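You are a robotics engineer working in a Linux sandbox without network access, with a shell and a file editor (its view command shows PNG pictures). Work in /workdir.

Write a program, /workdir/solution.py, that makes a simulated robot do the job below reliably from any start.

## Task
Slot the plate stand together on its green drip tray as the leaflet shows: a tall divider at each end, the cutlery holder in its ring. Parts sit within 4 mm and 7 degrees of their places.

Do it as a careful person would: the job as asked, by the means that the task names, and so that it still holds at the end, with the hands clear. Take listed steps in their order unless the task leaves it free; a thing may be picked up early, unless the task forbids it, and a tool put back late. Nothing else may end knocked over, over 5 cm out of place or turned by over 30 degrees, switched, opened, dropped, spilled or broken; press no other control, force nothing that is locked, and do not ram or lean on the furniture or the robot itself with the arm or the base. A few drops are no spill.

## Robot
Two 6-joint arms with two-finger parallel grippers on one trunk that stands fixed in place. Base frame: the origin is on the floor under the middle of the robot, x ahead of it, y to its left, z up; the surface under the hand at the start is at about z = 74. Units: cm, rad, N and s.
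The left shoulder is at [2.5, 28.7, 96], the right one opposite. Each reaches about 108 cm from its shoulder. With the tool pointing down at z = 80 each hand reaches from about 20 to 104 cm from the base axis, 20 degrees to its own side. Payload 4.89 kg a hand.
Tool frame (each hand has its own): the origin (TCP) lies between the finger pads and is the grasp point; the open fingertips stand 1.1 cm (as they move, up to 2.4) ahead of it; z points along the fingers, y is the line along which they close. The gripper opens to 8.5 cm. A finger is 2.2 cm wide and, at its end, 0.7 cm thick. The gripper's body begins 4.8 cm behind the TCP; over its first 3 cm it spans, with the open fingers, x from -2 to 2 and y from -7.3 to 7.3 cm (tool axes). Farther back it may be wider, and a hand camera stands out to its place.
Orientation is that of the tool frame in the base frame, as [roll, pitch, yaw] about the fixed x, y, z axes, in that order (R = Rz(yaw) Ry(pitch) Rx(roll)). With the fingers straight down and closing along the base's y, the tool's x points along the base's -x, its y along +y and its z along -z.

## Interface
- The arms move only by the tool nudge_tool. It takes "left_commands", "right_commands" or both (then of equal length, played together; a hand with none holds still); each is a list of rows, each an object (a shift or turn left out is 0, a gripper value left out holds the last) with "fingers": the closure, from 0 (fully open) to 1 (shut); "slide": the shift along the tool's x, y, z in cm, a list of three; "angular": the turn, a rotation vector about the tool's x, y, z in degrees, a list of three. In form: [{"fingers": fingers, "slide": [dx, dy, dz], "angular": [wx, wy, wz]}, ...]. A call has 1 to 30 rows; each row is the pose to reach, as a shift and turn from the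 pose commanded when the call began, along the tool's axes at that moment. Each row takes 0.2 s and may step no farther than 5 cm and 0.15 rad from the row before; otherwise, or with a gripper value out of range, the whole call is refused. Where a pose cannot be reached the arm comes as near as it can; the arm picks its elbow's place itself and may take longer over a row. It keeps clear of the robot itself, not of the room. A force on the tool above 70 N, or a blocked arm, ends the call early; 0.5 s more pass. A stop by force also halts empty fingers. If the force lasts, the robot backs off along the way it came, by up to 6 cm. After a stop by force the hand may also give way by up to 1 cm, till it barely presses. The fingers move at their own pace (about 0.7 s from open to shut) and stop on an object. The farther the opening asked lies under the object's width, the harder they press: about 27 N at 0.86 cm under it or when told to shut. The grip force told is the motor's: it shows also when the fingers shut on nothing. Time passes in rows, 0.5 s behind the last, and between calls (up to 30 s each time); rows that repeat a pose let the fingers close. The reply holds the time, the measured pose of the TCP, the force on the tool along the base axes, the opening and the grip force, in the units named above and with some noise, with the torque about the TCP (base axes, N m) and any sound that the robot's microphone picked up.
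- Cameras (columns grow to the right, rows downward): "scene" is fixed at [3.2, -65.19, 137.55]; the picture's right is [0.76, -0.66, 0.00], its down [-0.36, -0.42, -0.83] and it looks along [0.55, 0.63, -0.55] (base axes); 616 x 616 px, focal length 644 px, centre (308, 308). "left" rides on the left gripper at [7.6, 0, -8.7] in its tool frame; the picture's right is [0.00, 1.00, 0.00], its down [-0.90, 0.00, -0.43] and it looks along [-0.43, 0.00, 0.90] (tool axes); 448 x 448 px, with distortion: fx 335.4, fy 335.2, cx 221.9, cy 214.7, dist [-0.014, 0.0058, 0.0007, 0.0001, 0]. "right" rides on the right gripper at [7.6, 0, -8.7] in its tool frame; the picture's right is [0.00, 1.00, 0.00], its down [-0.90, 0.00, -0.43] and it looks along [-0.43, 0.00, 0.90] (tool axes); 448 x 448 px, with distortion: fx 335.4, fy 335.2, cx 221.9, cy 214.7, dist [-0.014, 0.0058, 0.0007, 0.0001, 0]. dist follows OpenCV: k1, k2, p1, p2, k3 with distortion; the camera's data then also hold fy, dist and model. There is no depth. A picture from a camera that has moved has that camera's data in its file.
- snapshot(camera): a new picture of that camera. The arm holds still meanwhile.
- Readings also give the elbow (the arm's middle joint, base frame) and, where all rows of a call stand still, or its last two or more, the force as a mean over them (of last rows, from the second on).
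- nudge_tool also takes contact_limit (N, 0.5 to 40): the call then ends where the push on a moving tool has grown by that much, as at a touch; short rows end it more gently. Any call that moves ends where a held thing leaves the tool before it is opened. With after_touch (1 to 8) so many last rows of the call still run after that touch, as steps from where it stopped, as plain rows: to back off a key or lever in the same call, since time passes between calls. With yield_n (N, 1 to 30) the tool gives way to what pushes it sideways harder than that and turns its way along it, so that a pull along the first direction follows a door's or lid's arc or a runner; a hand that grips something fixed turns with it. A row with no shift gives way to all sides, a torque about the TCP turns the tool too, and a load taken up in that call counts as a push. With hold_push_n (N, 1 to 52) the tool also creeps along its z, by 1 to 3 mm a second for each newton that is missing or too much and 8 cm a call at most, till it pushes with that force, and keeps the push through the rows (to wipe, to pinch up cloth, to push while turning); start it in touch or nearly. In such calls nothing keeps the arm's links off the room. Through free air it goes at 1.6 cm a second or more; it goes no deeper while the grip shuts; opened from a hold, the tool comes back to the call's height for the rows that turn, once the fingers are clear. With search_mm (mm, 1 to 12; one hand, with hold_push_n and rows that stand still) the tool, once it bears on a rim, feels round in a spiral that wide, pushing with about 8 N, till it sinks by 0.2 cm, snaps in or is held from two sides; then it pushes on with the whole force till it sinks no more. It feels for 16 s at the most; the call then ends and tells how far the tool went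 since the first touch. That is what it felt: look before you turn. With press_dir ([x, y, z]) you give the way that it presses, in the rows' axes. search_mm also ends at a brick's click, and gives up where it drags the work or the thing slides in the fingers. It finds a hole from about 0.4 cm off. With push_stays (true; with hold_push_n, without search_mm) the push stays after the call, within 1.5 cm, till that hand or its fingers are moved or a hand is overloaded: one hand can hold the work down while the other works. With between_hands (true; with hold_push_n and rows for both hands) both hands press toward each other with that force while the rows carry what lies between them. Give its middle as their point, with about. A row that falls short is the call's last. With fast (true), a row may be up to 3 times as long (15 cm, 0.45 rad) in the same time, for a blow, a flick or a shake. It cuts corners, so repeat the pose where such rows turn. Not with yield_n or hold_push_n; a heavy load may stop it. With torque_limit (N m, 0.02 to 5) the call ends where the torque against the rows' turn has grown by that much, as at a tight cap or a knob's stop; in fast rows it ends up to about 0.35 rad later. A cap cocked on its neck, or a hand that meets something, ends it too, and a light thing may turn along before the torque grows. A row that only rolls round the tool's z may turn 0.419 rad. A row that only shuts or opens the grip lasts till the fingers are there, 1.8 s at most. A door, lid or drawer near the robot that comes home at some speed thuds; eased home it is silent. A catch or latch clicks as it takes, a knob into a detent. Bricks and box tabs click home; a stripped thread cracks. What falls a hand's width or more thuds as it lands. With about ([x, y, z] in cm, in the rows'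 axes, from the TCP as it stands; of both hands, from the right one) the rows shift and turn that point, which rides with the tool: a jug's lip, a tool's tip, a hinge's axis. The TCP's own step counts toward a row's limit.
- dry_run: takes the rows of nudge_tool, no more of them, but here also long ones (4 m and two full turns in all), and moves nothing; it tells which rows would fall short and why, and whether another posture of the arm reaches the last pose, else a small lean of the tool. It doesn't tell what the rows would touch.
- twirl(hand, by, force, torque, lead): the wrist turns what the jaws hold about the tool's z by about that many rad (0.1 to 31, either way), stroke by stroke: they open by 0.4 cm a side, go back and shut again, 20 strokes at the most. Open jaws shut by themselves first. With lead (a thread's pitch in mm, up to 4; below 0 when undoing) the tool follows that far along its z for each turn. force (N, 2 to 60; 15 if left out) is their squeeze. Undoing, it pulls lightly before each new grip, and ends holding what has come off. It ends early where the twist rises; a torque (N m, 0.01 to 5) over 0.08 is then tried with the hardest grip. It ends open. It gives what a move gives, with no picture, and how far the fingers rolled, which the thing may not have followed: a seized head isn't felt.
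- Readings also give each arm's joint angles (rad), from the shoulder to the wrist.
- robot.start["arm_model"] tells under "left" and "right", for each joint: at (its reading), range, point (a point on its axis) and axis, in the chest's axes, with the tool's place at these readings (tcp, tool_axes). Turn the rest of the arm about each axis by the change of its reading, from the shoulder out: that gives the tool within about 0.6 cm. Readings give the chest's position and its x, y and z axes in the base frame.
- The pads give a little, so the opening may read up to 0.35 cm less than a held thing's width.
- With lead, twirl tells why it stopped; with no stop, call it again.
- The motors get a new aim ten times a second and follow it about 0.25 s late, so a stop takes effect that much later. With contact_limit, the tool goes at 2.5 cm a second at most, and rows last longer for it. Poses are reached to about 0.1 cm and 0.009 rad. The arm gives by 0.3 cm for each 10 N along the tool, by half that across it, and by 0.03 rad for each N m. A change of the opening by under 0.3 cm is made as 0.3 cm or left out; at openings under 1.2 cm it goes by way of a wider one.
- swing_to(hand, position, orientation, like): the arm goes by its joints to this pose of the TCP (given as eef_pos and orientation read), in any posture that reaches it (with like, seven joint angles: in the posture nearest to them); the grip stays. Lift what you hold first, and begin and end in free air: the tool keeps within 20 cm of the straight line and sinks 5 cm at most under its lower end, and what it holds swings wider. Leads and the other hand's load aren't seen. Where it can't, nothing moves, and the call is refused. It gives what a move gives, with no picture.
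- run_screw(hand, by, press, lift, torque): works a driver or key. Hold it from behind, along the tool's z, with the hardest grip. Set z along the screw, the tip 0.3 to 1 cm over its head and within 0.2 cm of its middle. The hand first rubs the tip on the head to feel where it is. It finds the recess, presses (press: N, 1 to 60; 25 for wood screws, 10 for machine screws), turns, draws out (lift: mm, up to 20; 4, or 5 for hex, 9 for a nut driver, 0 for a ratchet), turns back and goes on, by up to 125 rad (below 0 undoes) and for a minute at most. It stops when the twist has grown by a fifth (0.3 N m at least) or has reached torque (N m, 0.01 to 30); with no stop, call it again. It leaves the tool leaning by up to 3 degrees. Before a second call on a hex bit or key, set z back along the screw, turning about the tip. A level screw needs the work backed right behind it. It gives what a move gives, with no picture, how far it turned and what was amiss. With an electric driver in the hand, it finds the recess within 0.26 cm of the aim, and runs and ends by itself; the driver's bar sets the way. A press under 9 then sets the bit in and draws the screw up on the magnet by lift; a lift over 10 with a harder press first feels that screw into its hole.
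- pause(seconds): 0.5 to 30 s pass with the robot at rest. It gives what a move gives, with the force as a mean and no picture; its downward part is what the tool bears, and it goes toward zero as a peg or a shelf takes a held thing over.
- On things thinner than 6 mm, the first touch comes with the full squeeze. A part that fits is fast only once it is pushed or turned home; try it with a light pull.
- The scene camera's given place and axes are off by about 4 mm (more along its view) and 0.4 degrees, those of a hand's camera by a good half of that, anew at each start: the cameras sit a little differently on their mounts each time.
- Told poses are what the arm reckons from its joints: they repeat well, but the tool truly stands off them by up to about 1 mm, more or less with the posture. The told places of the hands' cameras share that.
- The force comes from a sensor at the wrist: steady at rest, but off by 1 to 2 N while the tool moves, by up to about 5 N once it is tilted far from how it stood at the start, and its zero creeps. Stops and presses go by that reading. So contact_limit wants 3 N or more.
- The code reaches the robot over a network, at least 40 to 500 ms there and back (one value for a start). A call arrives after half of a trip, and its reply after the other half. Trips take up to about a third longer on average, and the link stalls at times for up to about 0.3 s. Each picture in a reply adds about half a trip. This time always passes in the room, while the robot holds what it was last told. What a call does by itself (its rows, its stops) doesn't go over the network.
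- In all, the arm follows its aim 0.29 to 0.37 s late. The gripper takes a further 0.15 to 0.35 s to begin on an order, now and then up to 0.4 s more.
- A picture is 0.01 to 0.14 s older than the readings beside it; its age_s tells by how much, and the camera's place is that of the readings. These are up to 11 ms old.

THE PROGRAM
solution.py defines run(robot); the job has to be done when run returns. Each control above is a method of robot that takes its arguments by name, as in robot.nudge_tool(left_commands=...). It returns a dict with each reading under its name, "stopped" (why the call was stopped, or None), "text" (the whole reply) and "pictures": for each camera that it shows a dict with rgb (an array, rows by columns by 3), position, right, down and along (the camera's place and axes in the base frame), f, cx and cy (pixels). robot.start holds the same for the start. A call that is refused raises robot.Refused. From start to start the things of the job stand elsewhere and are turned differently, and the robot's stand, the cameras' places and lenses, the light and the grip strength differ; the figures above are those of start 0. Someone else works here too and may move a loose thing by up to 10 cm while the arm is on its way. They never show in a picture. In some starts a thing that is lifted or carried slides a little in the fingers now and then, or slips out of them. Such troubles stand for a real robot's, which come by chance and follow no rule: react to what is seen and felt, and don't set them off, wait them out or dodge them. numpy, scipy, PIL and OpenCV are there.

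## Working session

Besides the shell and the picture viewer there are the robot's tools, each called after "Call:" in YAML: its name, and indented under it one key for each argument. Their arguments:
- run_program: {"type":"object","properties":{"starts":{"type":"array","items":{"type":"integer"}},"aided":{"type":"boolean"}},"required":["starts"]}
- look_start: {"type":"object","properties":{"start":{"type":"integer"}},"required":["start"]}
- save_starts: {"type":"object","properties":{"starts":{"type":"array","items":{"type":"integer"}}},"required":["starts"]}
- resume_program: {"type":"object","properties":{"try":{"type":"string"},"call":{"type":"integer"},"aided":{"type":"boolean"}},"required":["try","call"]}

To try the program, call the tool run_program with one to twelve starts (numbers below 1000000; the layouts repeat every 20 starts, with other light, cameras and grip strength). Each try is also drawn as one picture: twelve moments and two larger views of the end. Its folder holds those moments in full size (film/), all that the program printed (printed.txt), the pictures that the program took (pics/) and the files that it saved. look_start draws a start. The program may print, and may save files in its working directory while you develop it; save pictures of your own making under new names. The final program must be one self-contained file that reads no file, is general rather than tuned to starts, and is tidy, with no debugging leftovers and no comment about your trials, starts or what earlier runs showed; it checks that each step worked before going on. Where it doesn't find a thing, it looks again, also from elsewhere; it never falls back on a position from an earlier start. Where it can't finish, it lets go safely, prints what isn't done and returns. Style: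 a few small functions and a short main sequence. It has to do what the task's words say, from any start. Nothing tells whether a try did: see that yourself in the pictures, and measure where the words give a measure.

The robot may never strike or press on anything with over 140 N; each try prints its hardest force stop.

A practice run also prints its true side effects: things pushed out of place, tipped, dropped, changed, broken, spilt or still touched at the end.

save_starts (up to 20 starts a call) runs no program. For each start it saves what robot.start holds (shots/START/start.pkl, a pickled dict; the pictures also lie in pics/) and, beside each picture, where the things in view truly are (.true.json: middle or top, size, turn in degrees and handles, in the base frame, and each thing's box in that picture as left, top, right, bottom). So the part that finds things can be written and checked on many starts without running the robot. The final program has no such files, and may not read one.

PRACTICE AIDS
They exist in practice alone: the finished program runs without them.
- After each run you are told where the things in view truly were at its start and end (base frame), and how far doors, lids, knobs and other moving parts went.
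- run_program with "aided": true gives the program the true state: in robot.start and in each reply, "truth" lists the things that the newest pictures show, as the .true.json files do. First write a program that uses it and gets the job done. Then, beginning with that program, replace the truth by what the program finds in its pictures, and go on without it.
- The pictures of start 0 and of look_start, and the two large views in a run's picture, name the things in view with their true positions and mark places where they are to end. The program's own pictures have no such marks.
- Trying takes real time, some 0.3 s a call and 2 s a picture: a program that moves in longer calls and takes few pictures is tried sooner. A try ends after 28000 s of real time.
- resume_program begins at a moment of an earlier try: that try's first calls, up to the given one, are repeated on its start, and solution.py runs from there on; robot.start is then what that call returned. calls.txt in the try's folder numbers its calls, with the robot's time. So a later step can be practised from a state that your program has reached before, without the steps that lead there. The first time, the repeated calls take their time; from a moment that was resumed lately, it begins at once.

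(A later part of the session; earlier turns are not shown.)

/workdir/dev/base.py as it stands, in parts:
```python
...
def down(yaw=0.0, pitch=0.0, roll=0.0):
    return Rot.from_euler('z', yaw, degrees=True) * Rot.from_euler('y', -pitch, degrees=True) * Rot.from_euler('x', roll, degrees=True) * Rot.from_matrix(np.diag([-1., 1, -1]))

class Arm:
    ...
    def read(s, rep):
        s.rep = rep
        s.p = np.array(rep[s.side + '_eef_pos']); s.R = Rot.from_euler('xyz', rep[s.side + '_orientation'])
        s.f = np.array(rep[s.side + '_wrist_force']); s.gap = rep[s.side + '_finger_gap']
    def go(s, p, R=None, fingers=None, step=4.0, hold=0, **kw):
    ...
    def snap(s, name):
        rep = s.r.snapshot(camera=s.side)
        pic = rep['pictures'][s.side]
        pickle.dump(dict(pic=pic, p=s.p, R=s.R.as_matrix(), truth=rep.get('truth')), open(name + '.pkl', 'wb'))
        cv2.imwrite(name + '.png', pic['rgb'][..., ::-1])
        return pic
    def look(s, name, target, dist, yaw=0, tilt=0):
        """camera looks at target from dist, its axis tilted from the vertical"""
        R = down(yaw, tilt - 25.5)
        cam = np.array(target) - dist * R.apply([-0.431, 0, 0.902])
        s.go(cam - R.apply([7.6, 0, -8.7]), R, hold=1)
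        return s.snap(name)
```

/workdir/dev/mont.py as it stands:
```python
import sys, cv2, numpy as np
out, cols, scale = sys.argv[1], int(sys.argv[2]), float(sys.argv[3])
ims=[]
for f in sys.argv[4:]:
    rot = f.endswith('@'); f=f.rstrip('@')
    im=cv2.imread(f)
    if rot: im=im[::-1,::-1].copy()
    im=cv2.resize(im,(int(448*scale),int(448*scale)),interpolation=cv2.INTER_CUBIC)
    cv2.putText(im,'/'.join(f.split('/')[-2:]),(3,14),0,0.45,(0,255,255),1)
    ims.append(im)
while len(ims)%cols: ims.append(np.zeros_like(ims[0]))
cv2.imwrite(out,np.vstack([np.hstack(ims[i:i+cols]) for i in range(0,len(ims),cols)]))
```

View /workdir/m0.png

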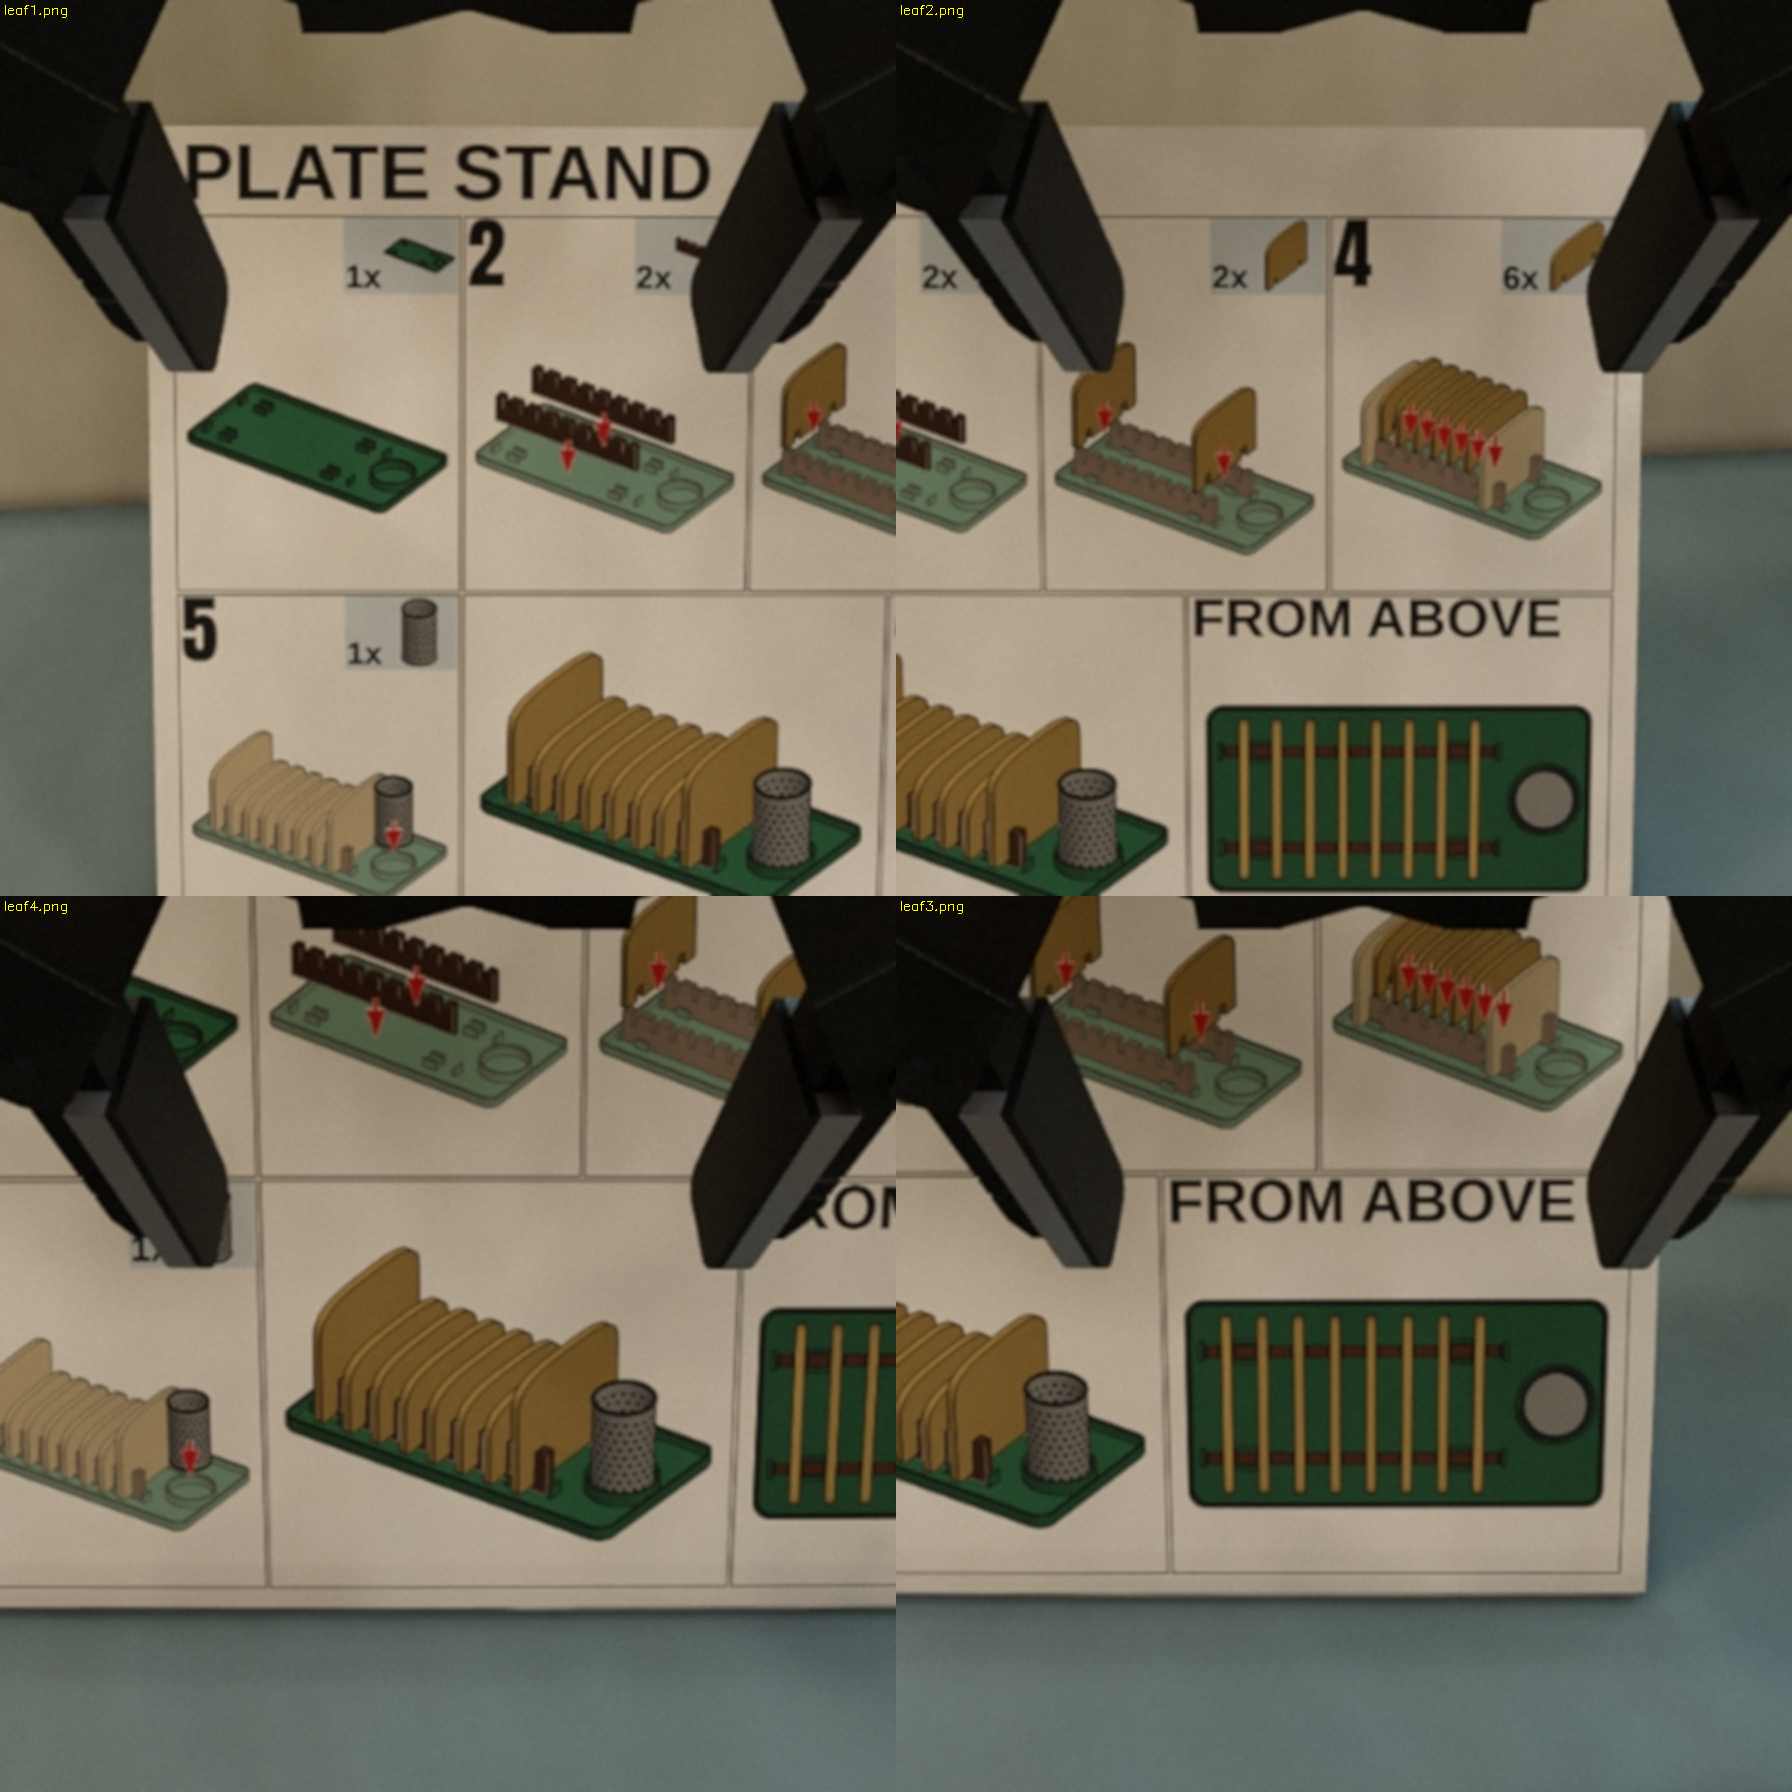

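View /workdir/m1.png

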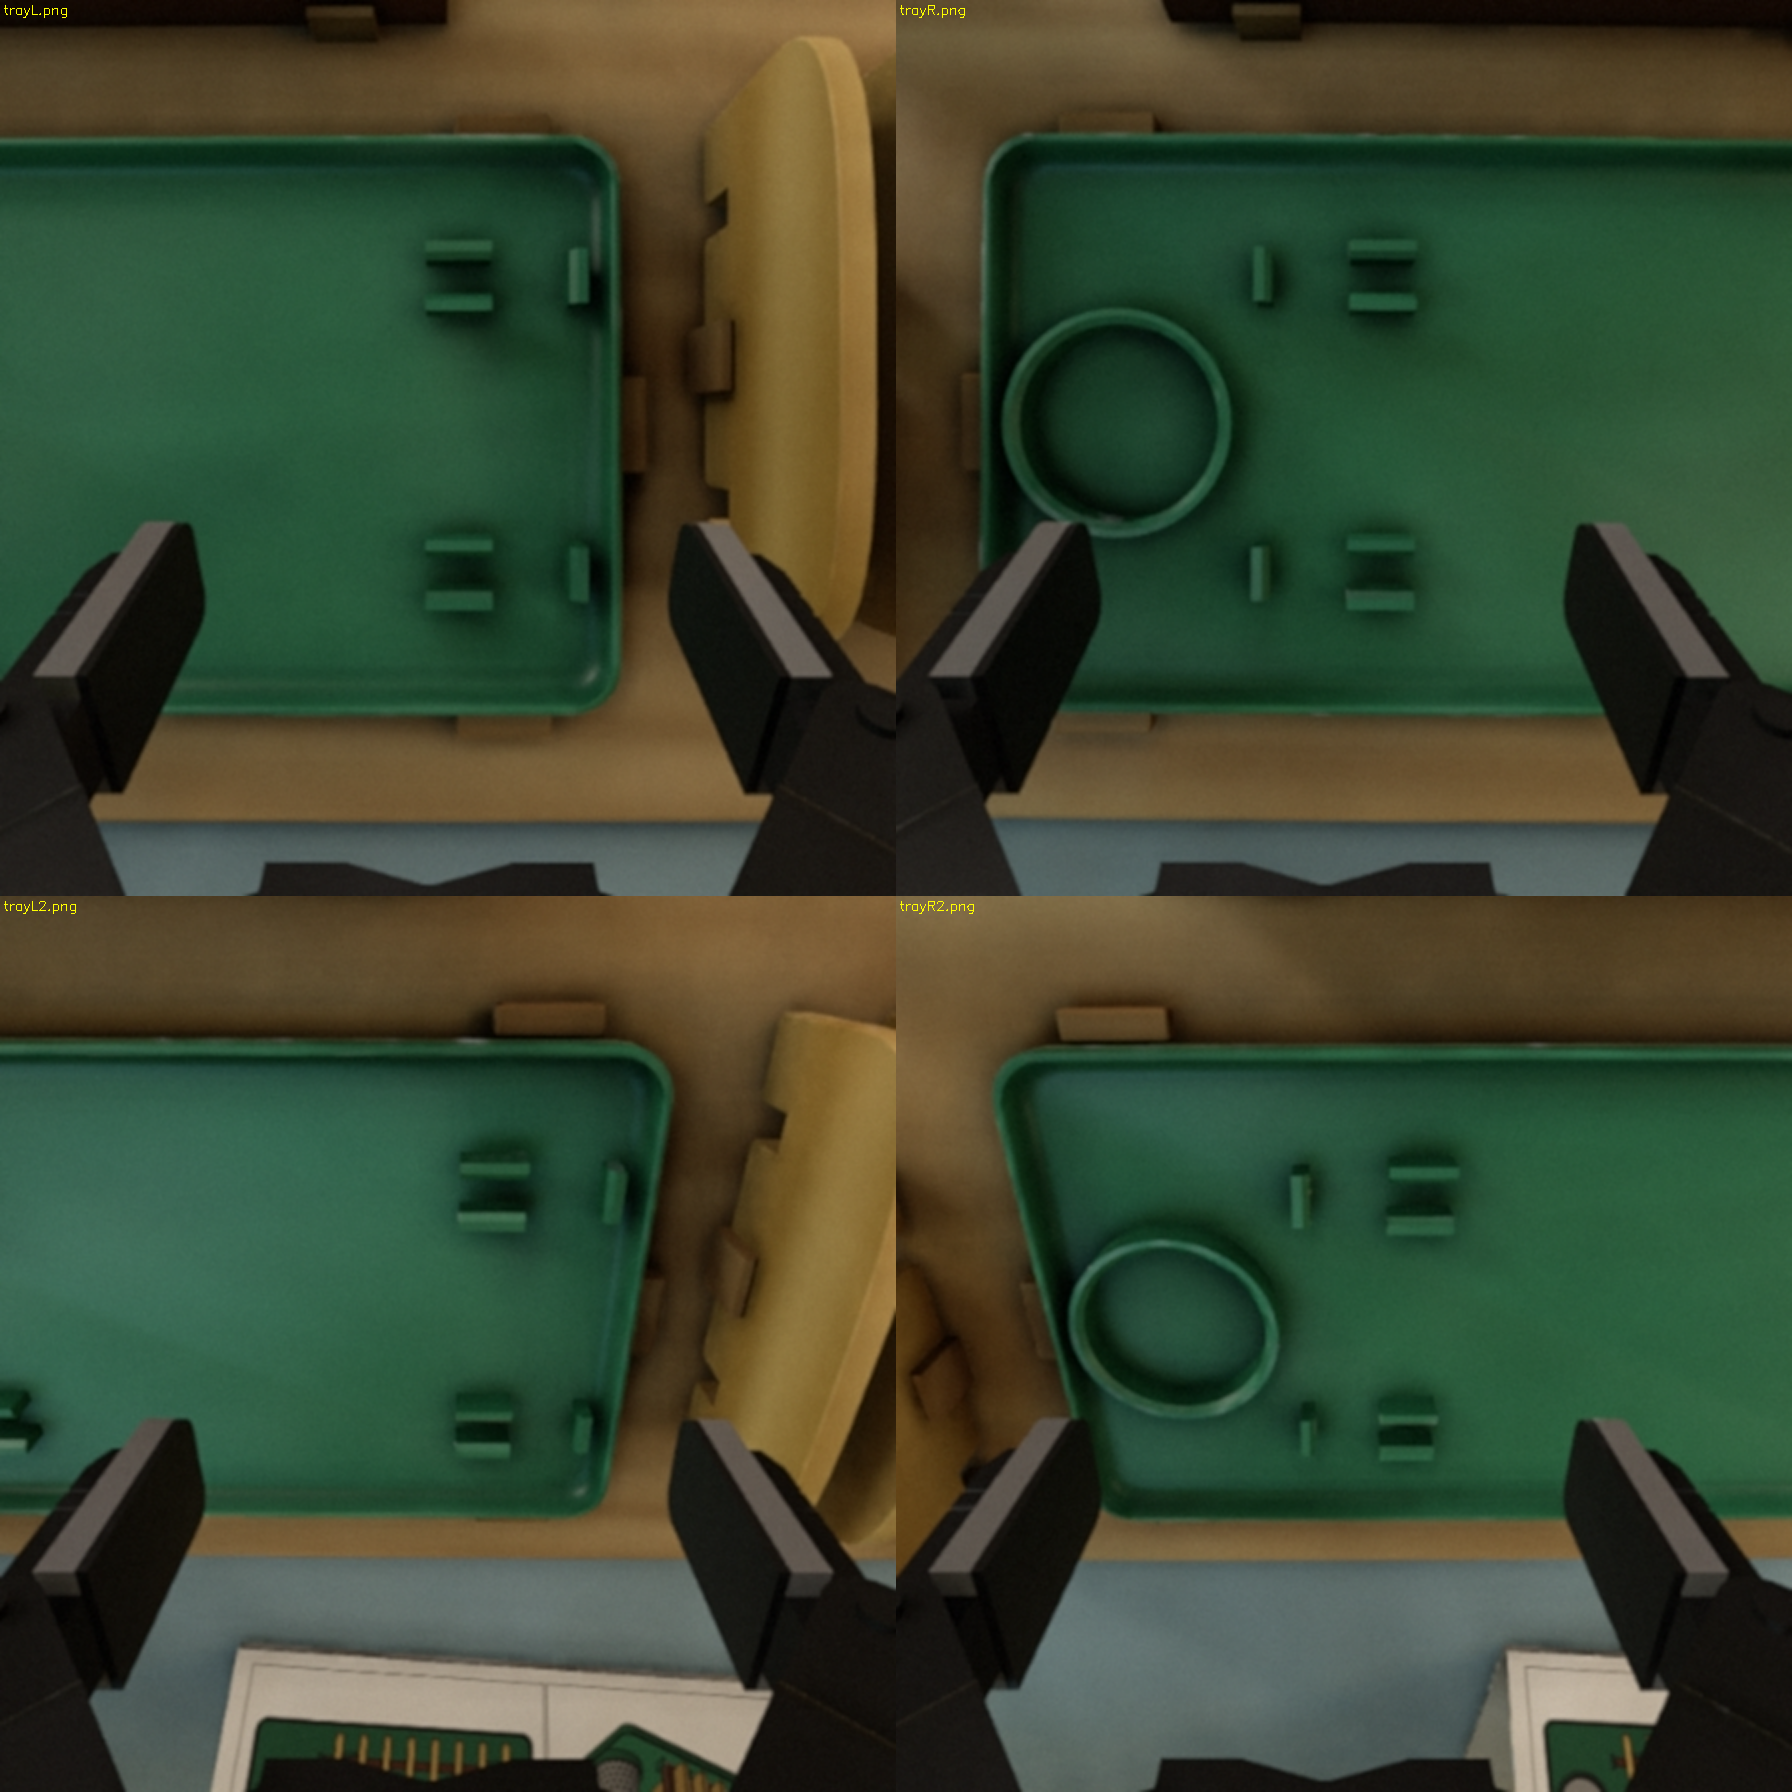

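View /workdir/m2.png

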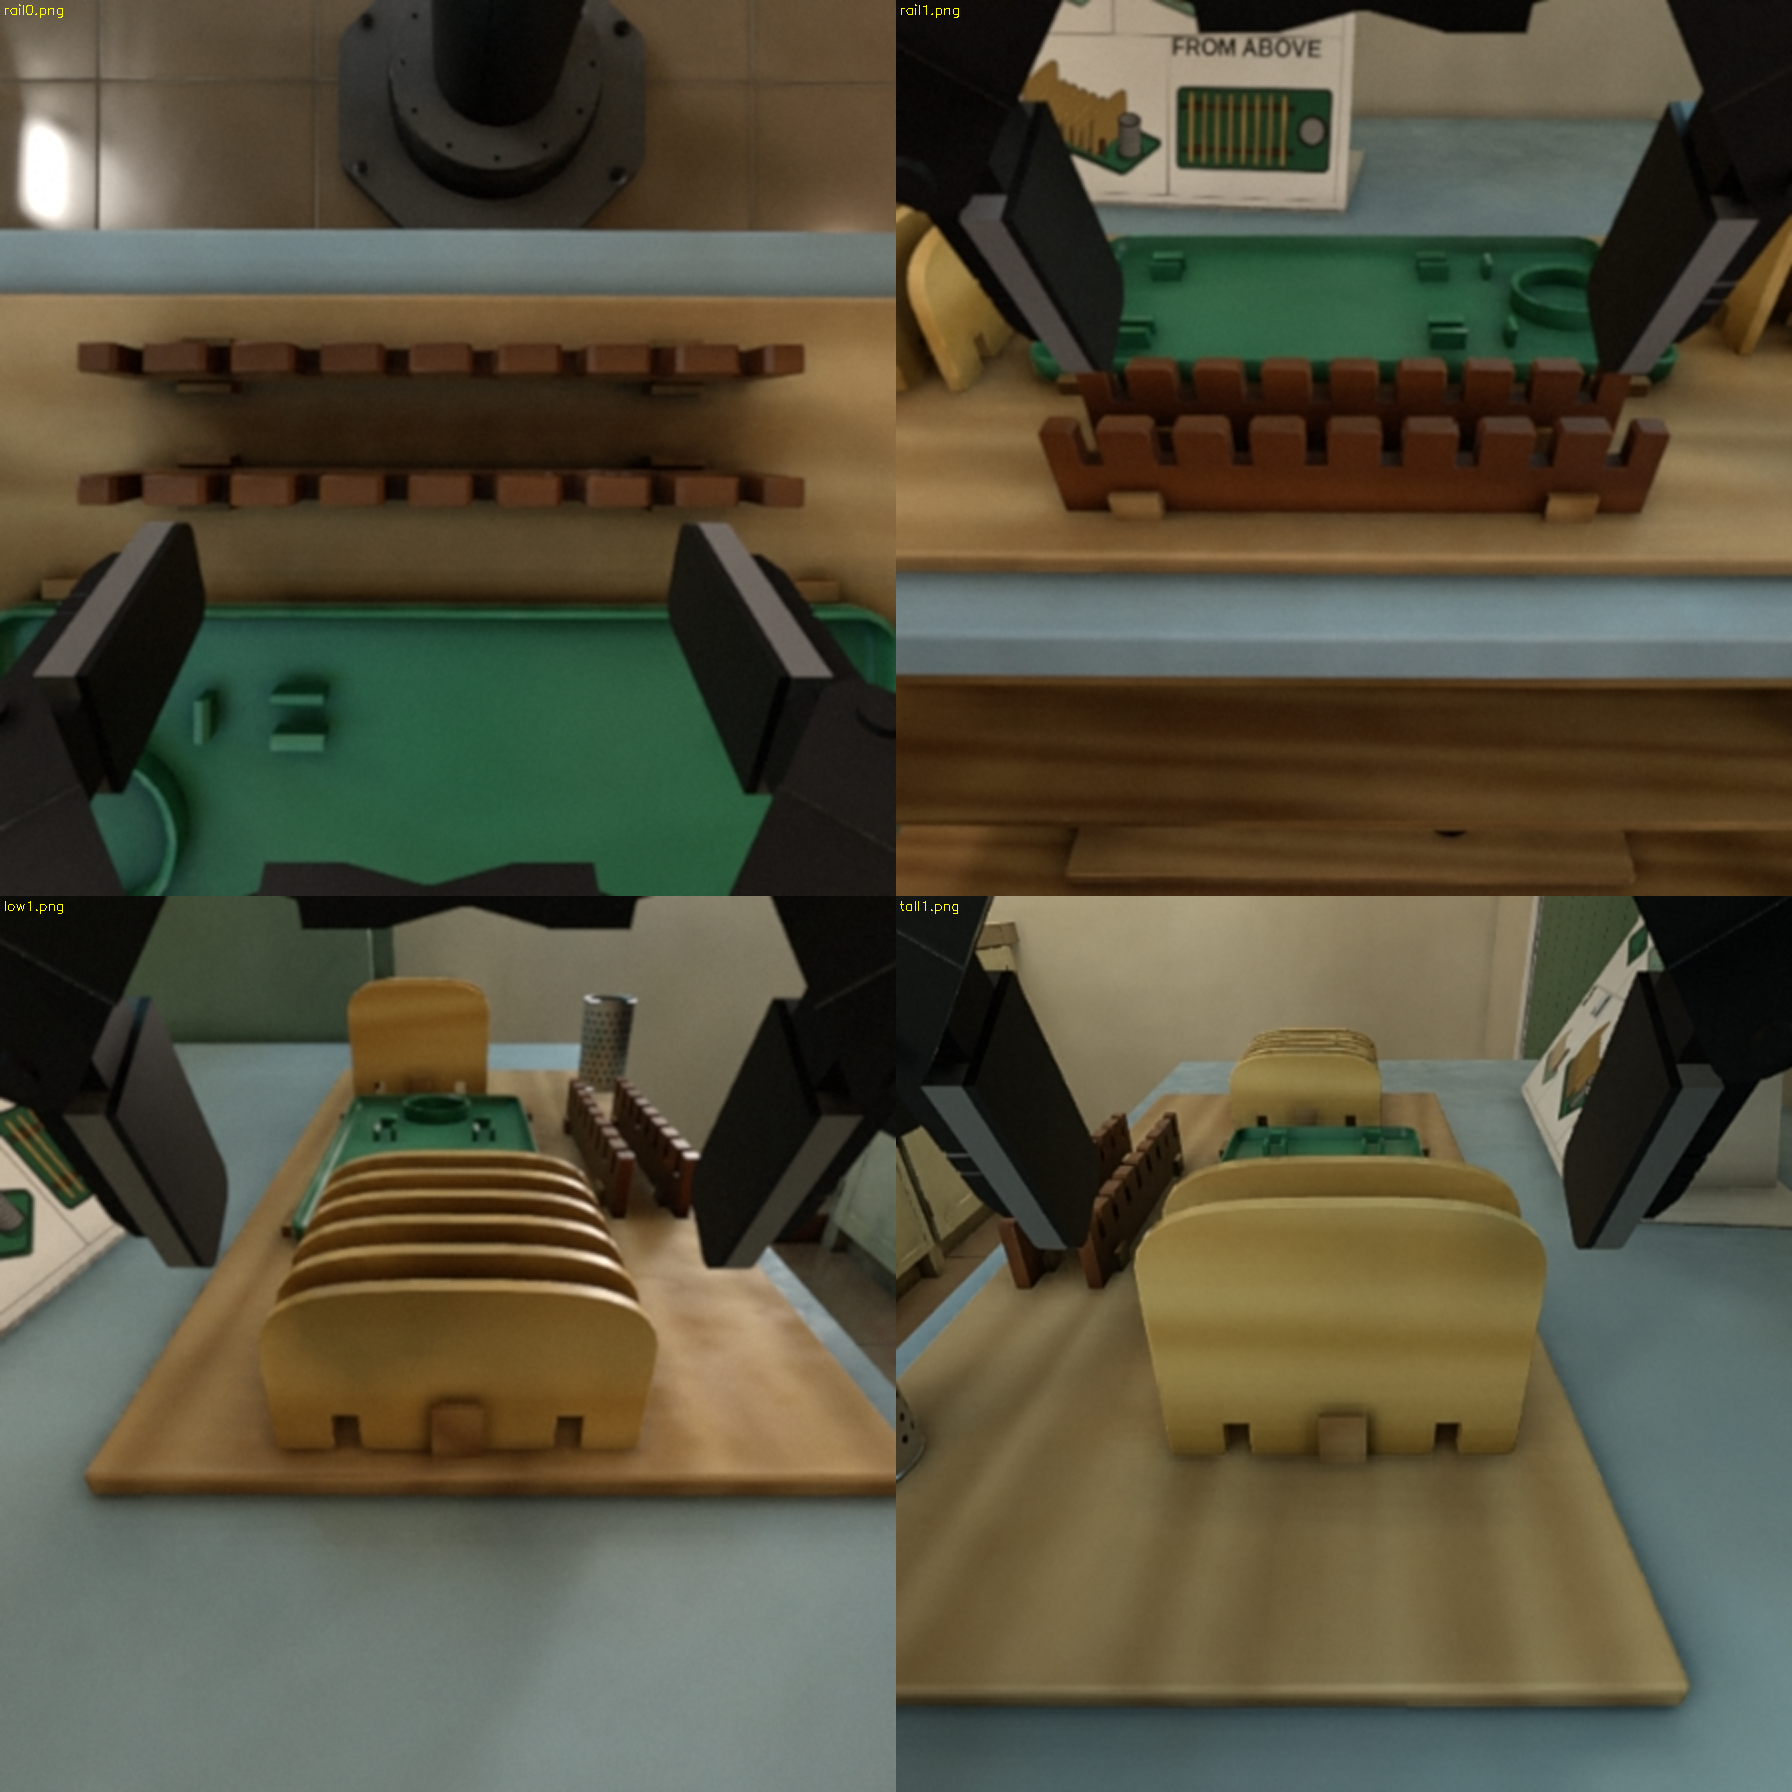

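View /workdir/m3.png

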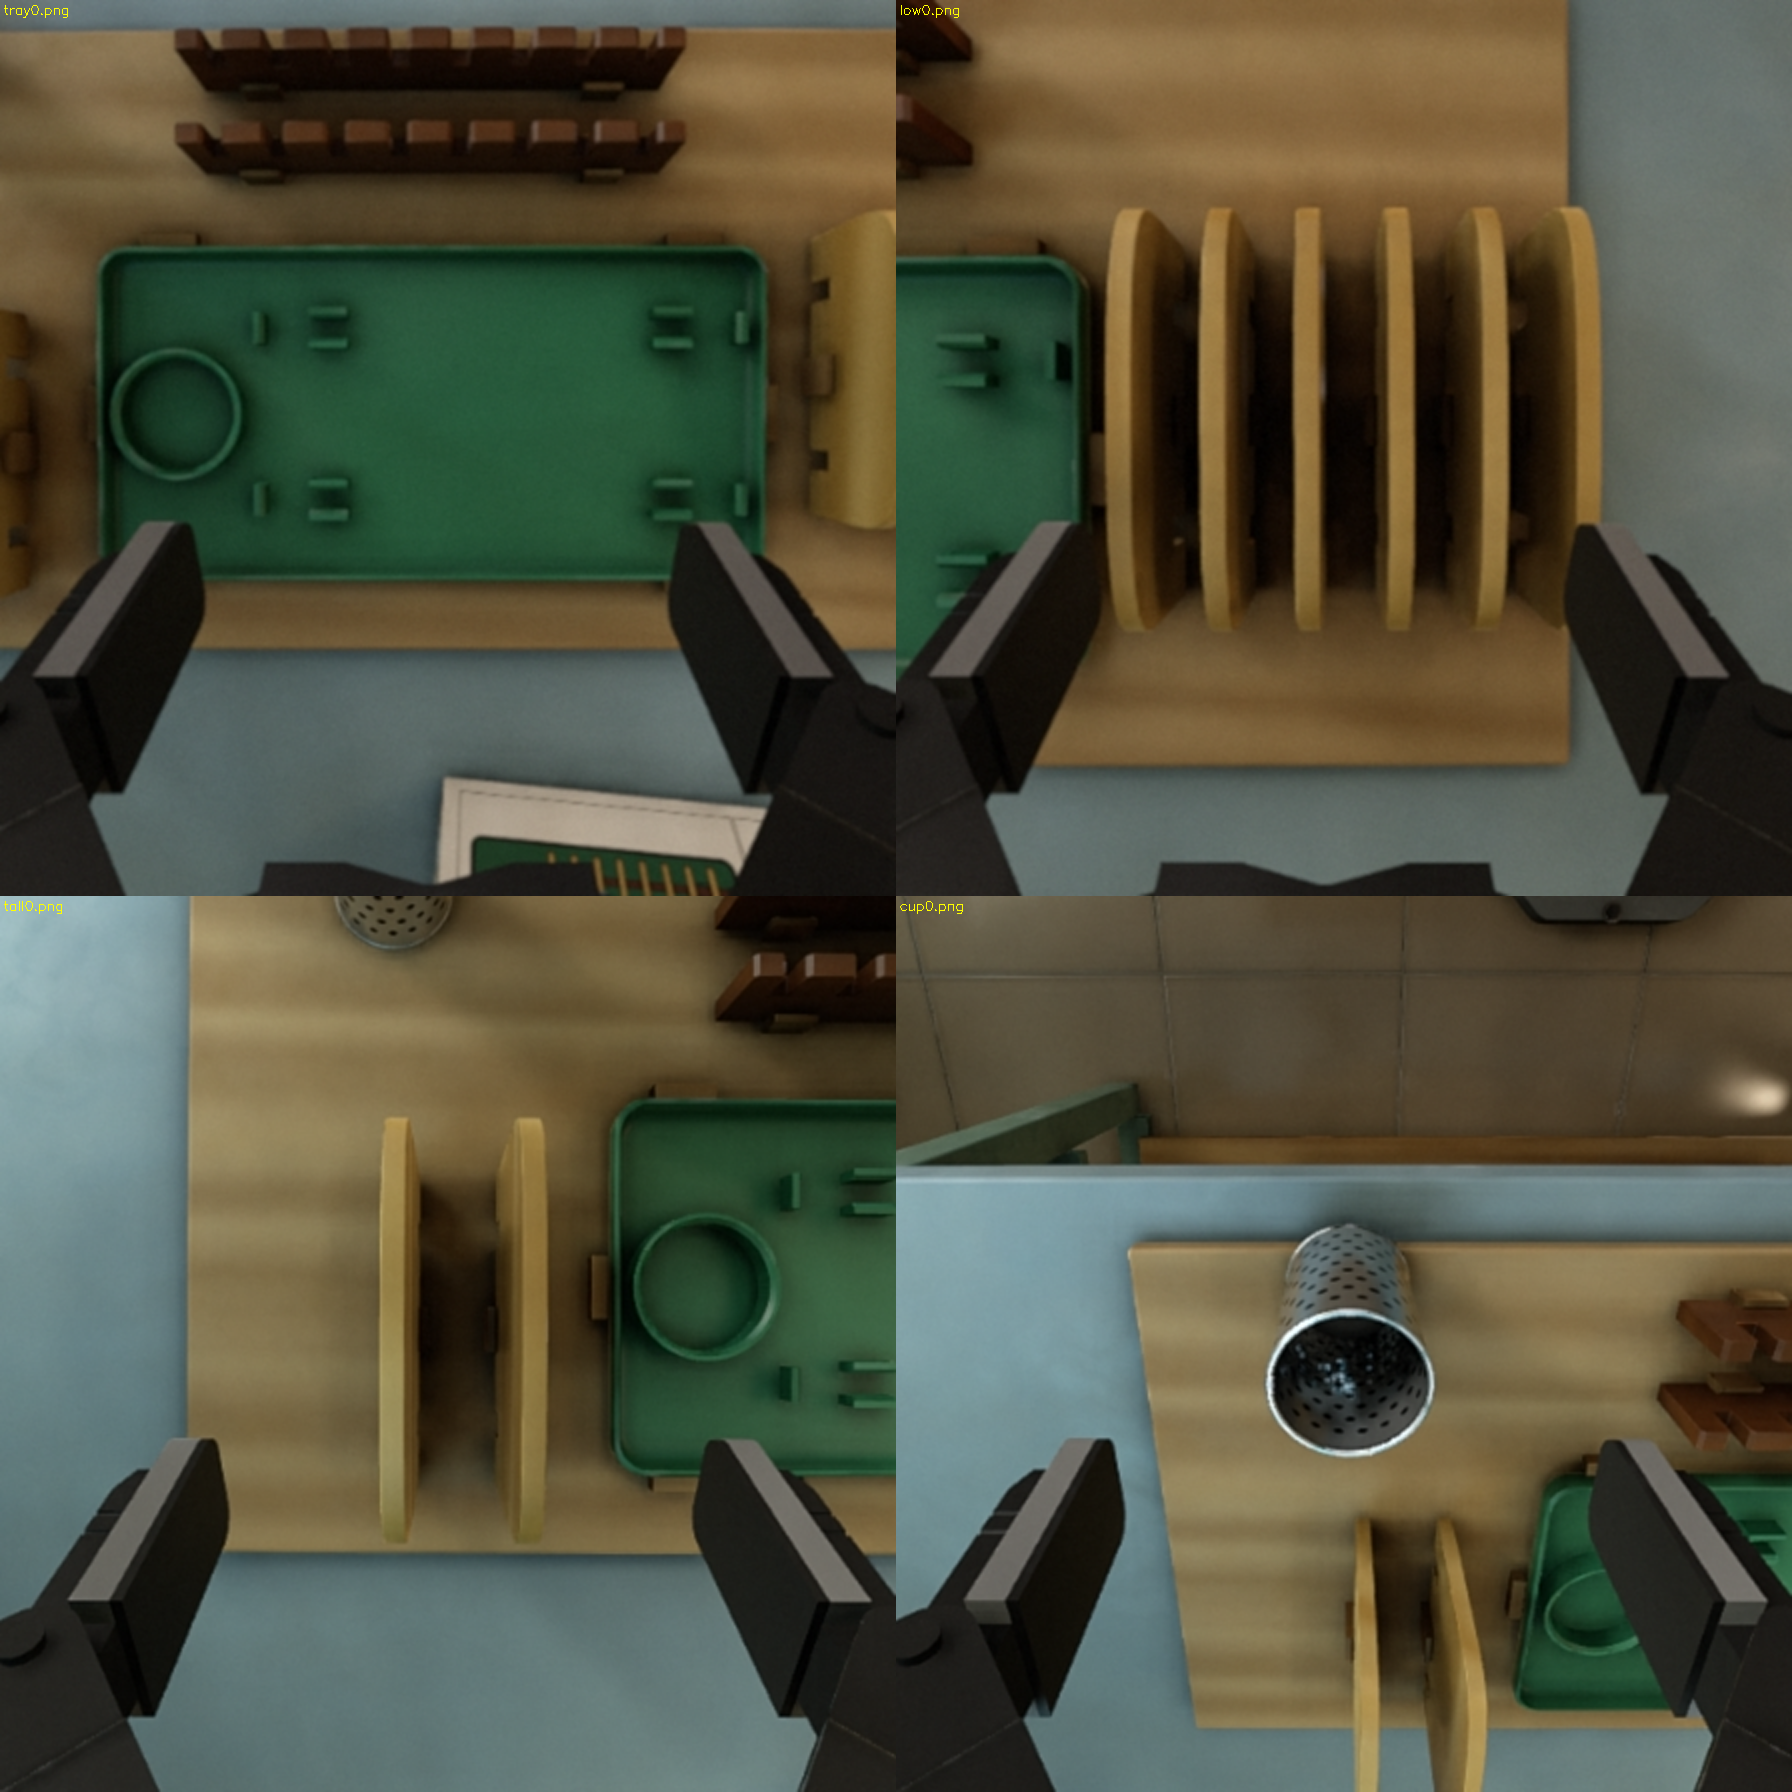

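```bash
cd /workdir; cat dev/base.py > solution.py; cat >> solution.py <<'EOF'
def run(robot):
    L, R = Arm(robot, 'left'), Arm(robot, 'right')
    R.go([50, -45, 108])
    # tracking test with own commanded pose
    cp, cR = L.p.copy(), L.R
    def cmd(p, Rn, hold=0, step=4.0):
        nonlocal cp, cR
        d = cR.inv().apply(np.array(p) - cp); w = (cR.inv() * Rn).as_rotvec()
        n = int(max(1, np.ceil(np.linalg.norm(d) / step), np.ceil(np.linalg.norm(w) / 0.13)))
        rows = [dict(slide=(d * min(k, n) / n).tolist(), angular=np.degrees(w * min(k, n) / n).tolist()) for k in range(1, n + 1 + hold)]
        L.read(robot.nudge_tool(left_commands=rows)); cp, cR = np.array(p, float), Rn
        print('cmd', p, 'err', np.round(L.p - cp, 2), np.round(np.degrees((L.R * cR.inv()).as_rotvec()), 2), L.f, L.rep['t'])
    for p, Rn in [([60, 20, 95], down()), ([60, 0, 95], down()), ([60, 0, 88], down()), ([60.1, 0, 88], down()), ([60.2, 0, 88], down()), ([60.2, 0.1, 88], down()), ([60.2, 0.0, 88], down()), ([60.2, 0.0, 88], down(0.3)), ([60.2, 0.0, 88], down(0.6)),([60.2, 0.0, 88], down(0)), ([70, 20, 95], down(90)), ([60, 20, 95], down(0))]:
        cmd(p, Rn); cmd(p, Rn, 2)
    print(robot.dry_run(left_commands=[dict(slide=[0, -30, 0]), dict(slide=[-50, -60, 0])]))
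    L.go([62, 10, 100], down(90))
    R.look('x', [62, 10, 103], 26, 90, 88)
    for c in [0, 0.3, 0.5, 0.6, 0.7, 0.75, 0.8, 0.85, 0.9, 1.0]:
        L.read(robot.nudge_tool(left_commands=[dict(fingers=c)]))
        print(c, L.gap, L.rep['left_gripper_force'], L.rep['t'])
        if c in (0, 0.75, 0.9):
            R.snap('side%d' % (c * 100)); L.snap('own%d' % (c * 100))
EOF
```

```text
(no output)
```

Call:
run_program:
  starts: [0]
  aided: true

```text
start 0: the program ran to its end; ended at 73 s after 45 calls; force stops 0; side effects: none; picture: runs/004_start0/film.png
truly, at the start (base frame, cm): slotted rail middle [50.3, -7.0, 77.4], turned -90.0 degrees; slotted rail middle [45.8, -7.0, 77.4], turned -90.0 degrees; low divider middle [61.8, 29.0, 78.9], turned -90.0 degrees; low divider middle [61.8, 26.0, 78.9], turned -90.0 degrees; low divider middle [61.8, 23.0, 78.9], turned -90.0 degrees; low divider middle [61.8, 20.0, 78.9], turned -90.0 degrees; low divider middle [61.8, 17.0, 78.9], turned -90.0 degrees; low divider middle [61.8, 14.0, 78.9], turned -90.0 degrees; tall divider middle [65.8, -29.5, 80.9], turned -90.0 degrees; tall divider middle [65.8, -34.0, 80.9], turned -90.0 degrees; cutlery holder middle [44.5, -34.9, 79.9], turned -4.0 degrees; plate stand board middle [59.8, -7.0, 75.9], turned -90.0 degrees; drip tray middle [63.8, -7.0, 76.1], turned -90.0 degrees; plate stand leaflet middle [95.9, 13.6, 87.3], turned -96.0 degrees
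truly, at the end (base frame, cm): slotted rail middle [50.3, -7.0, 77.4], turned -90.0 degrees; slotted rail middle [45.8, -7.0, 77.4], turned -90.0 degrees; low divider middle [61.8, 29.0, 78.9], turned -90.0 degrees; low divider middle [61.8, 26.0, 78.9], turned -90.0 degrees; low divider middle [61.8, 23.0, 78.9], turned -90.0 degrees; low divider middle [61.8, 20.0, 78.9], turned -90.0 degrees; low divider middle [61.8, 17.0, 78.9], turned -90.0 degrees; low divider middle [61.8, 14.0, 78.9], turned -90.0 degrees; tall divider middle [65.8, -29.5, 80.9], turned -90.0 degrees; tall divider middle [65.8, -34.0, 80.9], turned -90.0 degrees; cutlery holder middle [44.5, -34.9, 79.9], turned -4.0 degrees; drip tray middle [63.8, -7.0, 76.1], turned -90.0 degrees; plate stand board middle [59.8, -7.0, 75.9], turned -90.0 degrees; plate stand leaflet middle [95.9, 13.6, 87.3], turned -96.0 degrees
l short': 'row 2 (row 2: joint 3 at its end (1 is at the shoulder); short by 43.5 cm and 0.0 rad; no clear posture reaches the last pose from here)', 'truth': [{'name': 'slotted rail', 'centre': [50.3, -7.0, 77.4], 'size': [24.6, 1.0, 4.4], 'yaw': -90.0, 'tilt': 0, 'foot_top_z': [75.2, 79.6]}, {'name': 'slotted rail', 'centre': [45.8, -7.0, 77.4], 'size': [24.6, 1.0, 4.4], 'yaw': -90.0, 'tilt': 0, 'foot_top_z': [75.2, 79.6]}, {'name': 'low divider', 'centre': [61.8, 29.0, 78.9], 'size': [0.8, 15.0, 7.5], 'yaw': -90.0, 'tilt': 0, 'foot_top_z': [75.2, 82.7]}, {'name': 'low divider', 'centre': [61.8, 26.0, 78.9], 'size': [0.8, 15.0, 7.5], 'yaw': -90.0, 'tilt': 0, 'foot_top_z': [75.2, 82.7]}, {'name': 'low divider', 'centre': [61.8, 23.0, 78.9], 'size': [0.8, 15.0, 7.5], 'yaw': -90.0, 'tilt': 0, 'foot_top_z': [75.2, 82.7]}, {'name': 'low divider', 'centre': [61.8, 20.0, 78.9], 'size':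 [0.8, 15.0, 7.5], 'yaw': -90.0, 'tilt': 0, 'foot_top_z': [75.2, 82.7]}, {'name': 'low divider', 'centre': [61.8, 17.0, 78.9], 'size': [0.8, 15.0, 7.5], 'yaw': -90.0, 'tilt': 0, 'foot_top_z': [75.2, 82.7]}, {'name': 'low divider', 'centre': [61.8, 14.0, 78.9], 'size': [0.8, 15.0, 7.5], 'yaw': -90.0, 'tilt': 0, 'foot_top_z': [75.2, 82.7]}, {'name': 'tall divider', 'centre': [65.8, -29.5, 80.9], 'size': [0.8, 15.0, 11.5], 'yaw': -90.0, 'tilt': 0, 'foot_top_z': [75.2, 86.7]}, {'name': 'tall divider', 'centre': [65.8, -34.0, 80.9], 'size': [0.8, 15.0, 11.5], 'yaw': -90.0, 'tilt': 0, 'foot_top_z': [75.2, 86.7]}, {'name': 'cutlery holder', 'centre': [44.5, -34.9, 79.9], 'size': [5.8, 5.8, 9.5], 'yaw': -4.0, 'tilt': 0, 'foot_top_z': [75.2, 84.7]}, {'name': 'plate stand board', 'centre': [59.8, -7.0, 75.9], 'size': [76.0, 34.0, 3.8], 'yaw': -90.0, 'tilt': 0, 'foot_top_z': [74.0, 77.8]}, {'name': 'drip tray', 'centre': [63.8, -7.0, 76.1], 'size': [35.0, 17.5, 1.8], 'yaw': -90.0, 'tilt': 0, 'foot_top_z': [75.2, 77.0]}, {'name': 'plate stand leaflet', 'centre': [95.9, 13.6, 87.3], 'size': [42.0, 19.3, 26.5], 'yaw': -96.0, 'tilt': 0, 'foot_top_z': [74.0, 100.5]}], 'pictures': {}}
left go [ 62  10 100] -> [ 61.95   9.97 100.06] ang [ 0.09 -0.11 -0.22] f [-0.8  0.3  0.4] gap 8.51 None t 47.6 []
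right go [ 62.    -4.75 106.61] -> [ 61.99  -4.78 106.41] ang [-0.02  0.22  0.01] f [ 0.4 -0.8  1.4] gap 8.51 None t 51.9 []
0 8.51 0.0 53.7
0.3 5.91 0.0 56.8
0.5 4.23 0.1 58.5
0.6 3.45 0.0 59.9
0.7 2.53 0.1 61.6
0.75 2.12 0.2 63.5
0.8 1.73 0.1 66.2
0.85 1.24 0.1 67.8
0.9 0.85 0.1 69.8
1.0 0.0 21.5 72.5
```

```bash
cd /workdir/runs/004_start0; cut -c1-300 printed.txt | head -30; python3 ../../dev/mont.py ../../m0.png 3 1.5 side0.png@ side75.png@ side90.png@ own0.png own75.png own90.png
```

```text
right go [ 50 -45 108] -> [ 49.98 -45.01 108.01] ang [-0.24 -0.11 -0.01] f [ 0.3  0.1 -0.2] gap 8.51 None t 2.1 []
cmd [60, 20, 95] err [0.04 0.   0.02] [-0.09  0.06  0.03] [-0.1 -0.8  0.7] 3.7
cmd [60, 20, 95] err [ 0.   -0.01 -0.02] [-0.02 -0.    0.03] [-0.6 -0.1  0.8] 5.3
cmd [60, 0, 95] err [-0.02 -0.05 -0.05] [ 0.21 -0.   -0.03] [ 0.3 -0.1  0.2] 7.4
cmd [60, 0, 95] err [-0.01 -0.03 -0.03] [-0.02  0.   -0.02] [ 0.3 -0.2  0.1] 9.0
cmd [60, 0, 88] err [-0.03 -0.01  0.04] [-0.02  0.   -0.02] [-0.4 -0.3 -0.5] 10.5
cmd [60, 0, 88] err [-0.03 -0.01  0.  ] [-0.02  0.   -0.02] [-0.5  0.  -0.6] 12.1
cmd [60.1, 0, 88] err [0.02 0.02 0.  ] [-0.02  0.   -0.02] [ 0.   0.4 -0.4] 13.4
cmd [60.1, 0, 88] err [0.02 0.02 0.  ] [-0.02  0.   -0.02] [-0.2  0.2 -0.4] 15.2
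cmd [60.2, 0, 88] err [-0.01 -0.05 -0.01] [-0.02  0.   -0.02] [-0.4  0.3  0.1] 16.4
cmd [60.2, 0, 88] err [-0.01 -0.05 -0.01] [-0.02  0.   -0.02] [-0.6  0.7 -0.1] 18.1
cmd [60.2, 0.1, 88] err [-0.01 -0.01  0.  ] [-0.02  0.   -0.02] [ 0.4 -0.1  0.2] 19.4
cmd [60.2, 0.1, 88] err [-0.02 -0.01  0.  ] [-0.02  0.   -0.02] [ 0.5 -0.5  0.2] 21.1
cmd [60.2, 0.0, 88] err [-0.03 -0.01 -0.03] [-0.02  0.   -0.02] [ 0.6 -0.5  0.2] 22.4
cmd [60.2, 0.0, 88] err [-0.02  0.01 -0.01] [-0.02  0.   -0.02] [ 0.9 -0.5  0.2] 24.0
cmd [60.2, 0.0, 88] err [-0.01  0.01 -0.01] [-0.02 -0.   -0.32] [ 0.9 -0.6  0.2] 25.3
cmd [60.2, 0.0, 88] err [-0.01  0.01 -0.01] [-0.02 -0.   -0.32] [ 0.5 -0.5  0.7] 26.9
cmd [60.2, 0.0, 88] err [-0.01  0.01 -0.01] [ 0.03  0.   -0.11] [ 0.6  0.2 -0.3] 28.2
cmd [60.2, 0.0, 88] err [-0.01  0.01 -0.01] [ 0.03  0.   -0.11] [ 0.6  0.2 -0.4] 29.9
cmd [60.2, 0.0, 88] err [-0.01  0.01 -0.01] [ 0.02 -0.   -0.02] [ 0.6 -0.2 -0.6] 31.1
cmd [60.2, 0.0, 88] err [-0.01  0.01 -0.01] [ 0.02 -0.   -0.02] [ 0.6 -0.2 -0.8] 32.7
cmd [70, 20, 95] err [-0.04 -0.03 -0.02] [-0.29  0.03 -0.13] [-0.3 -0.4  0.1] 36.4
cmd [70, 20, 95] err [ 0.   -0.03 -0.01] [-0.17 -0.03 -0.18] [-0.3 -0.5 -0.1] 38.1
cmd [60, 20, 95] err [ 0.06  0.02 -0.01] [ 0.09  0.11 -0.21] [ 0.5 -0.1  0. ] 41.8
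cmd [60, 20, 95] err [ 0.07  0.02 -0.02] [ 0.09  0.17 -0.09] [ 0.3 -0.3  0.2] 43.5
{'stopped': None, 'text': 'left hand would fall short: row 2 (row 2: joint 3 at its end (1 is at the shoulder); short by 43.5 cm and 0.0 rad; no clear posture reaches the last pose from here)', 'left hand would fall short': 'row 2 (row 2: joint 3 at its end (1 is at the shoulder); short by 43.5 cm a
left go [ 62  10 100] -> [ 61.95   9.97 100.06] ang [ 0.09 -0.11 -0.22] f [-0.8  0.3  0.4] gap 8.51 None t 47.6 []
right go [ 62.    -4.75 106.61] -> [ 61.99  -4.78 106.41] ang [-0.02  0.22  0.01] f [ 0.4 -0.8  1.4] gap 8.51 None t 51.9 []
0 8.51 0.0 53.7
0.3 5.91 0.0 56.8
```

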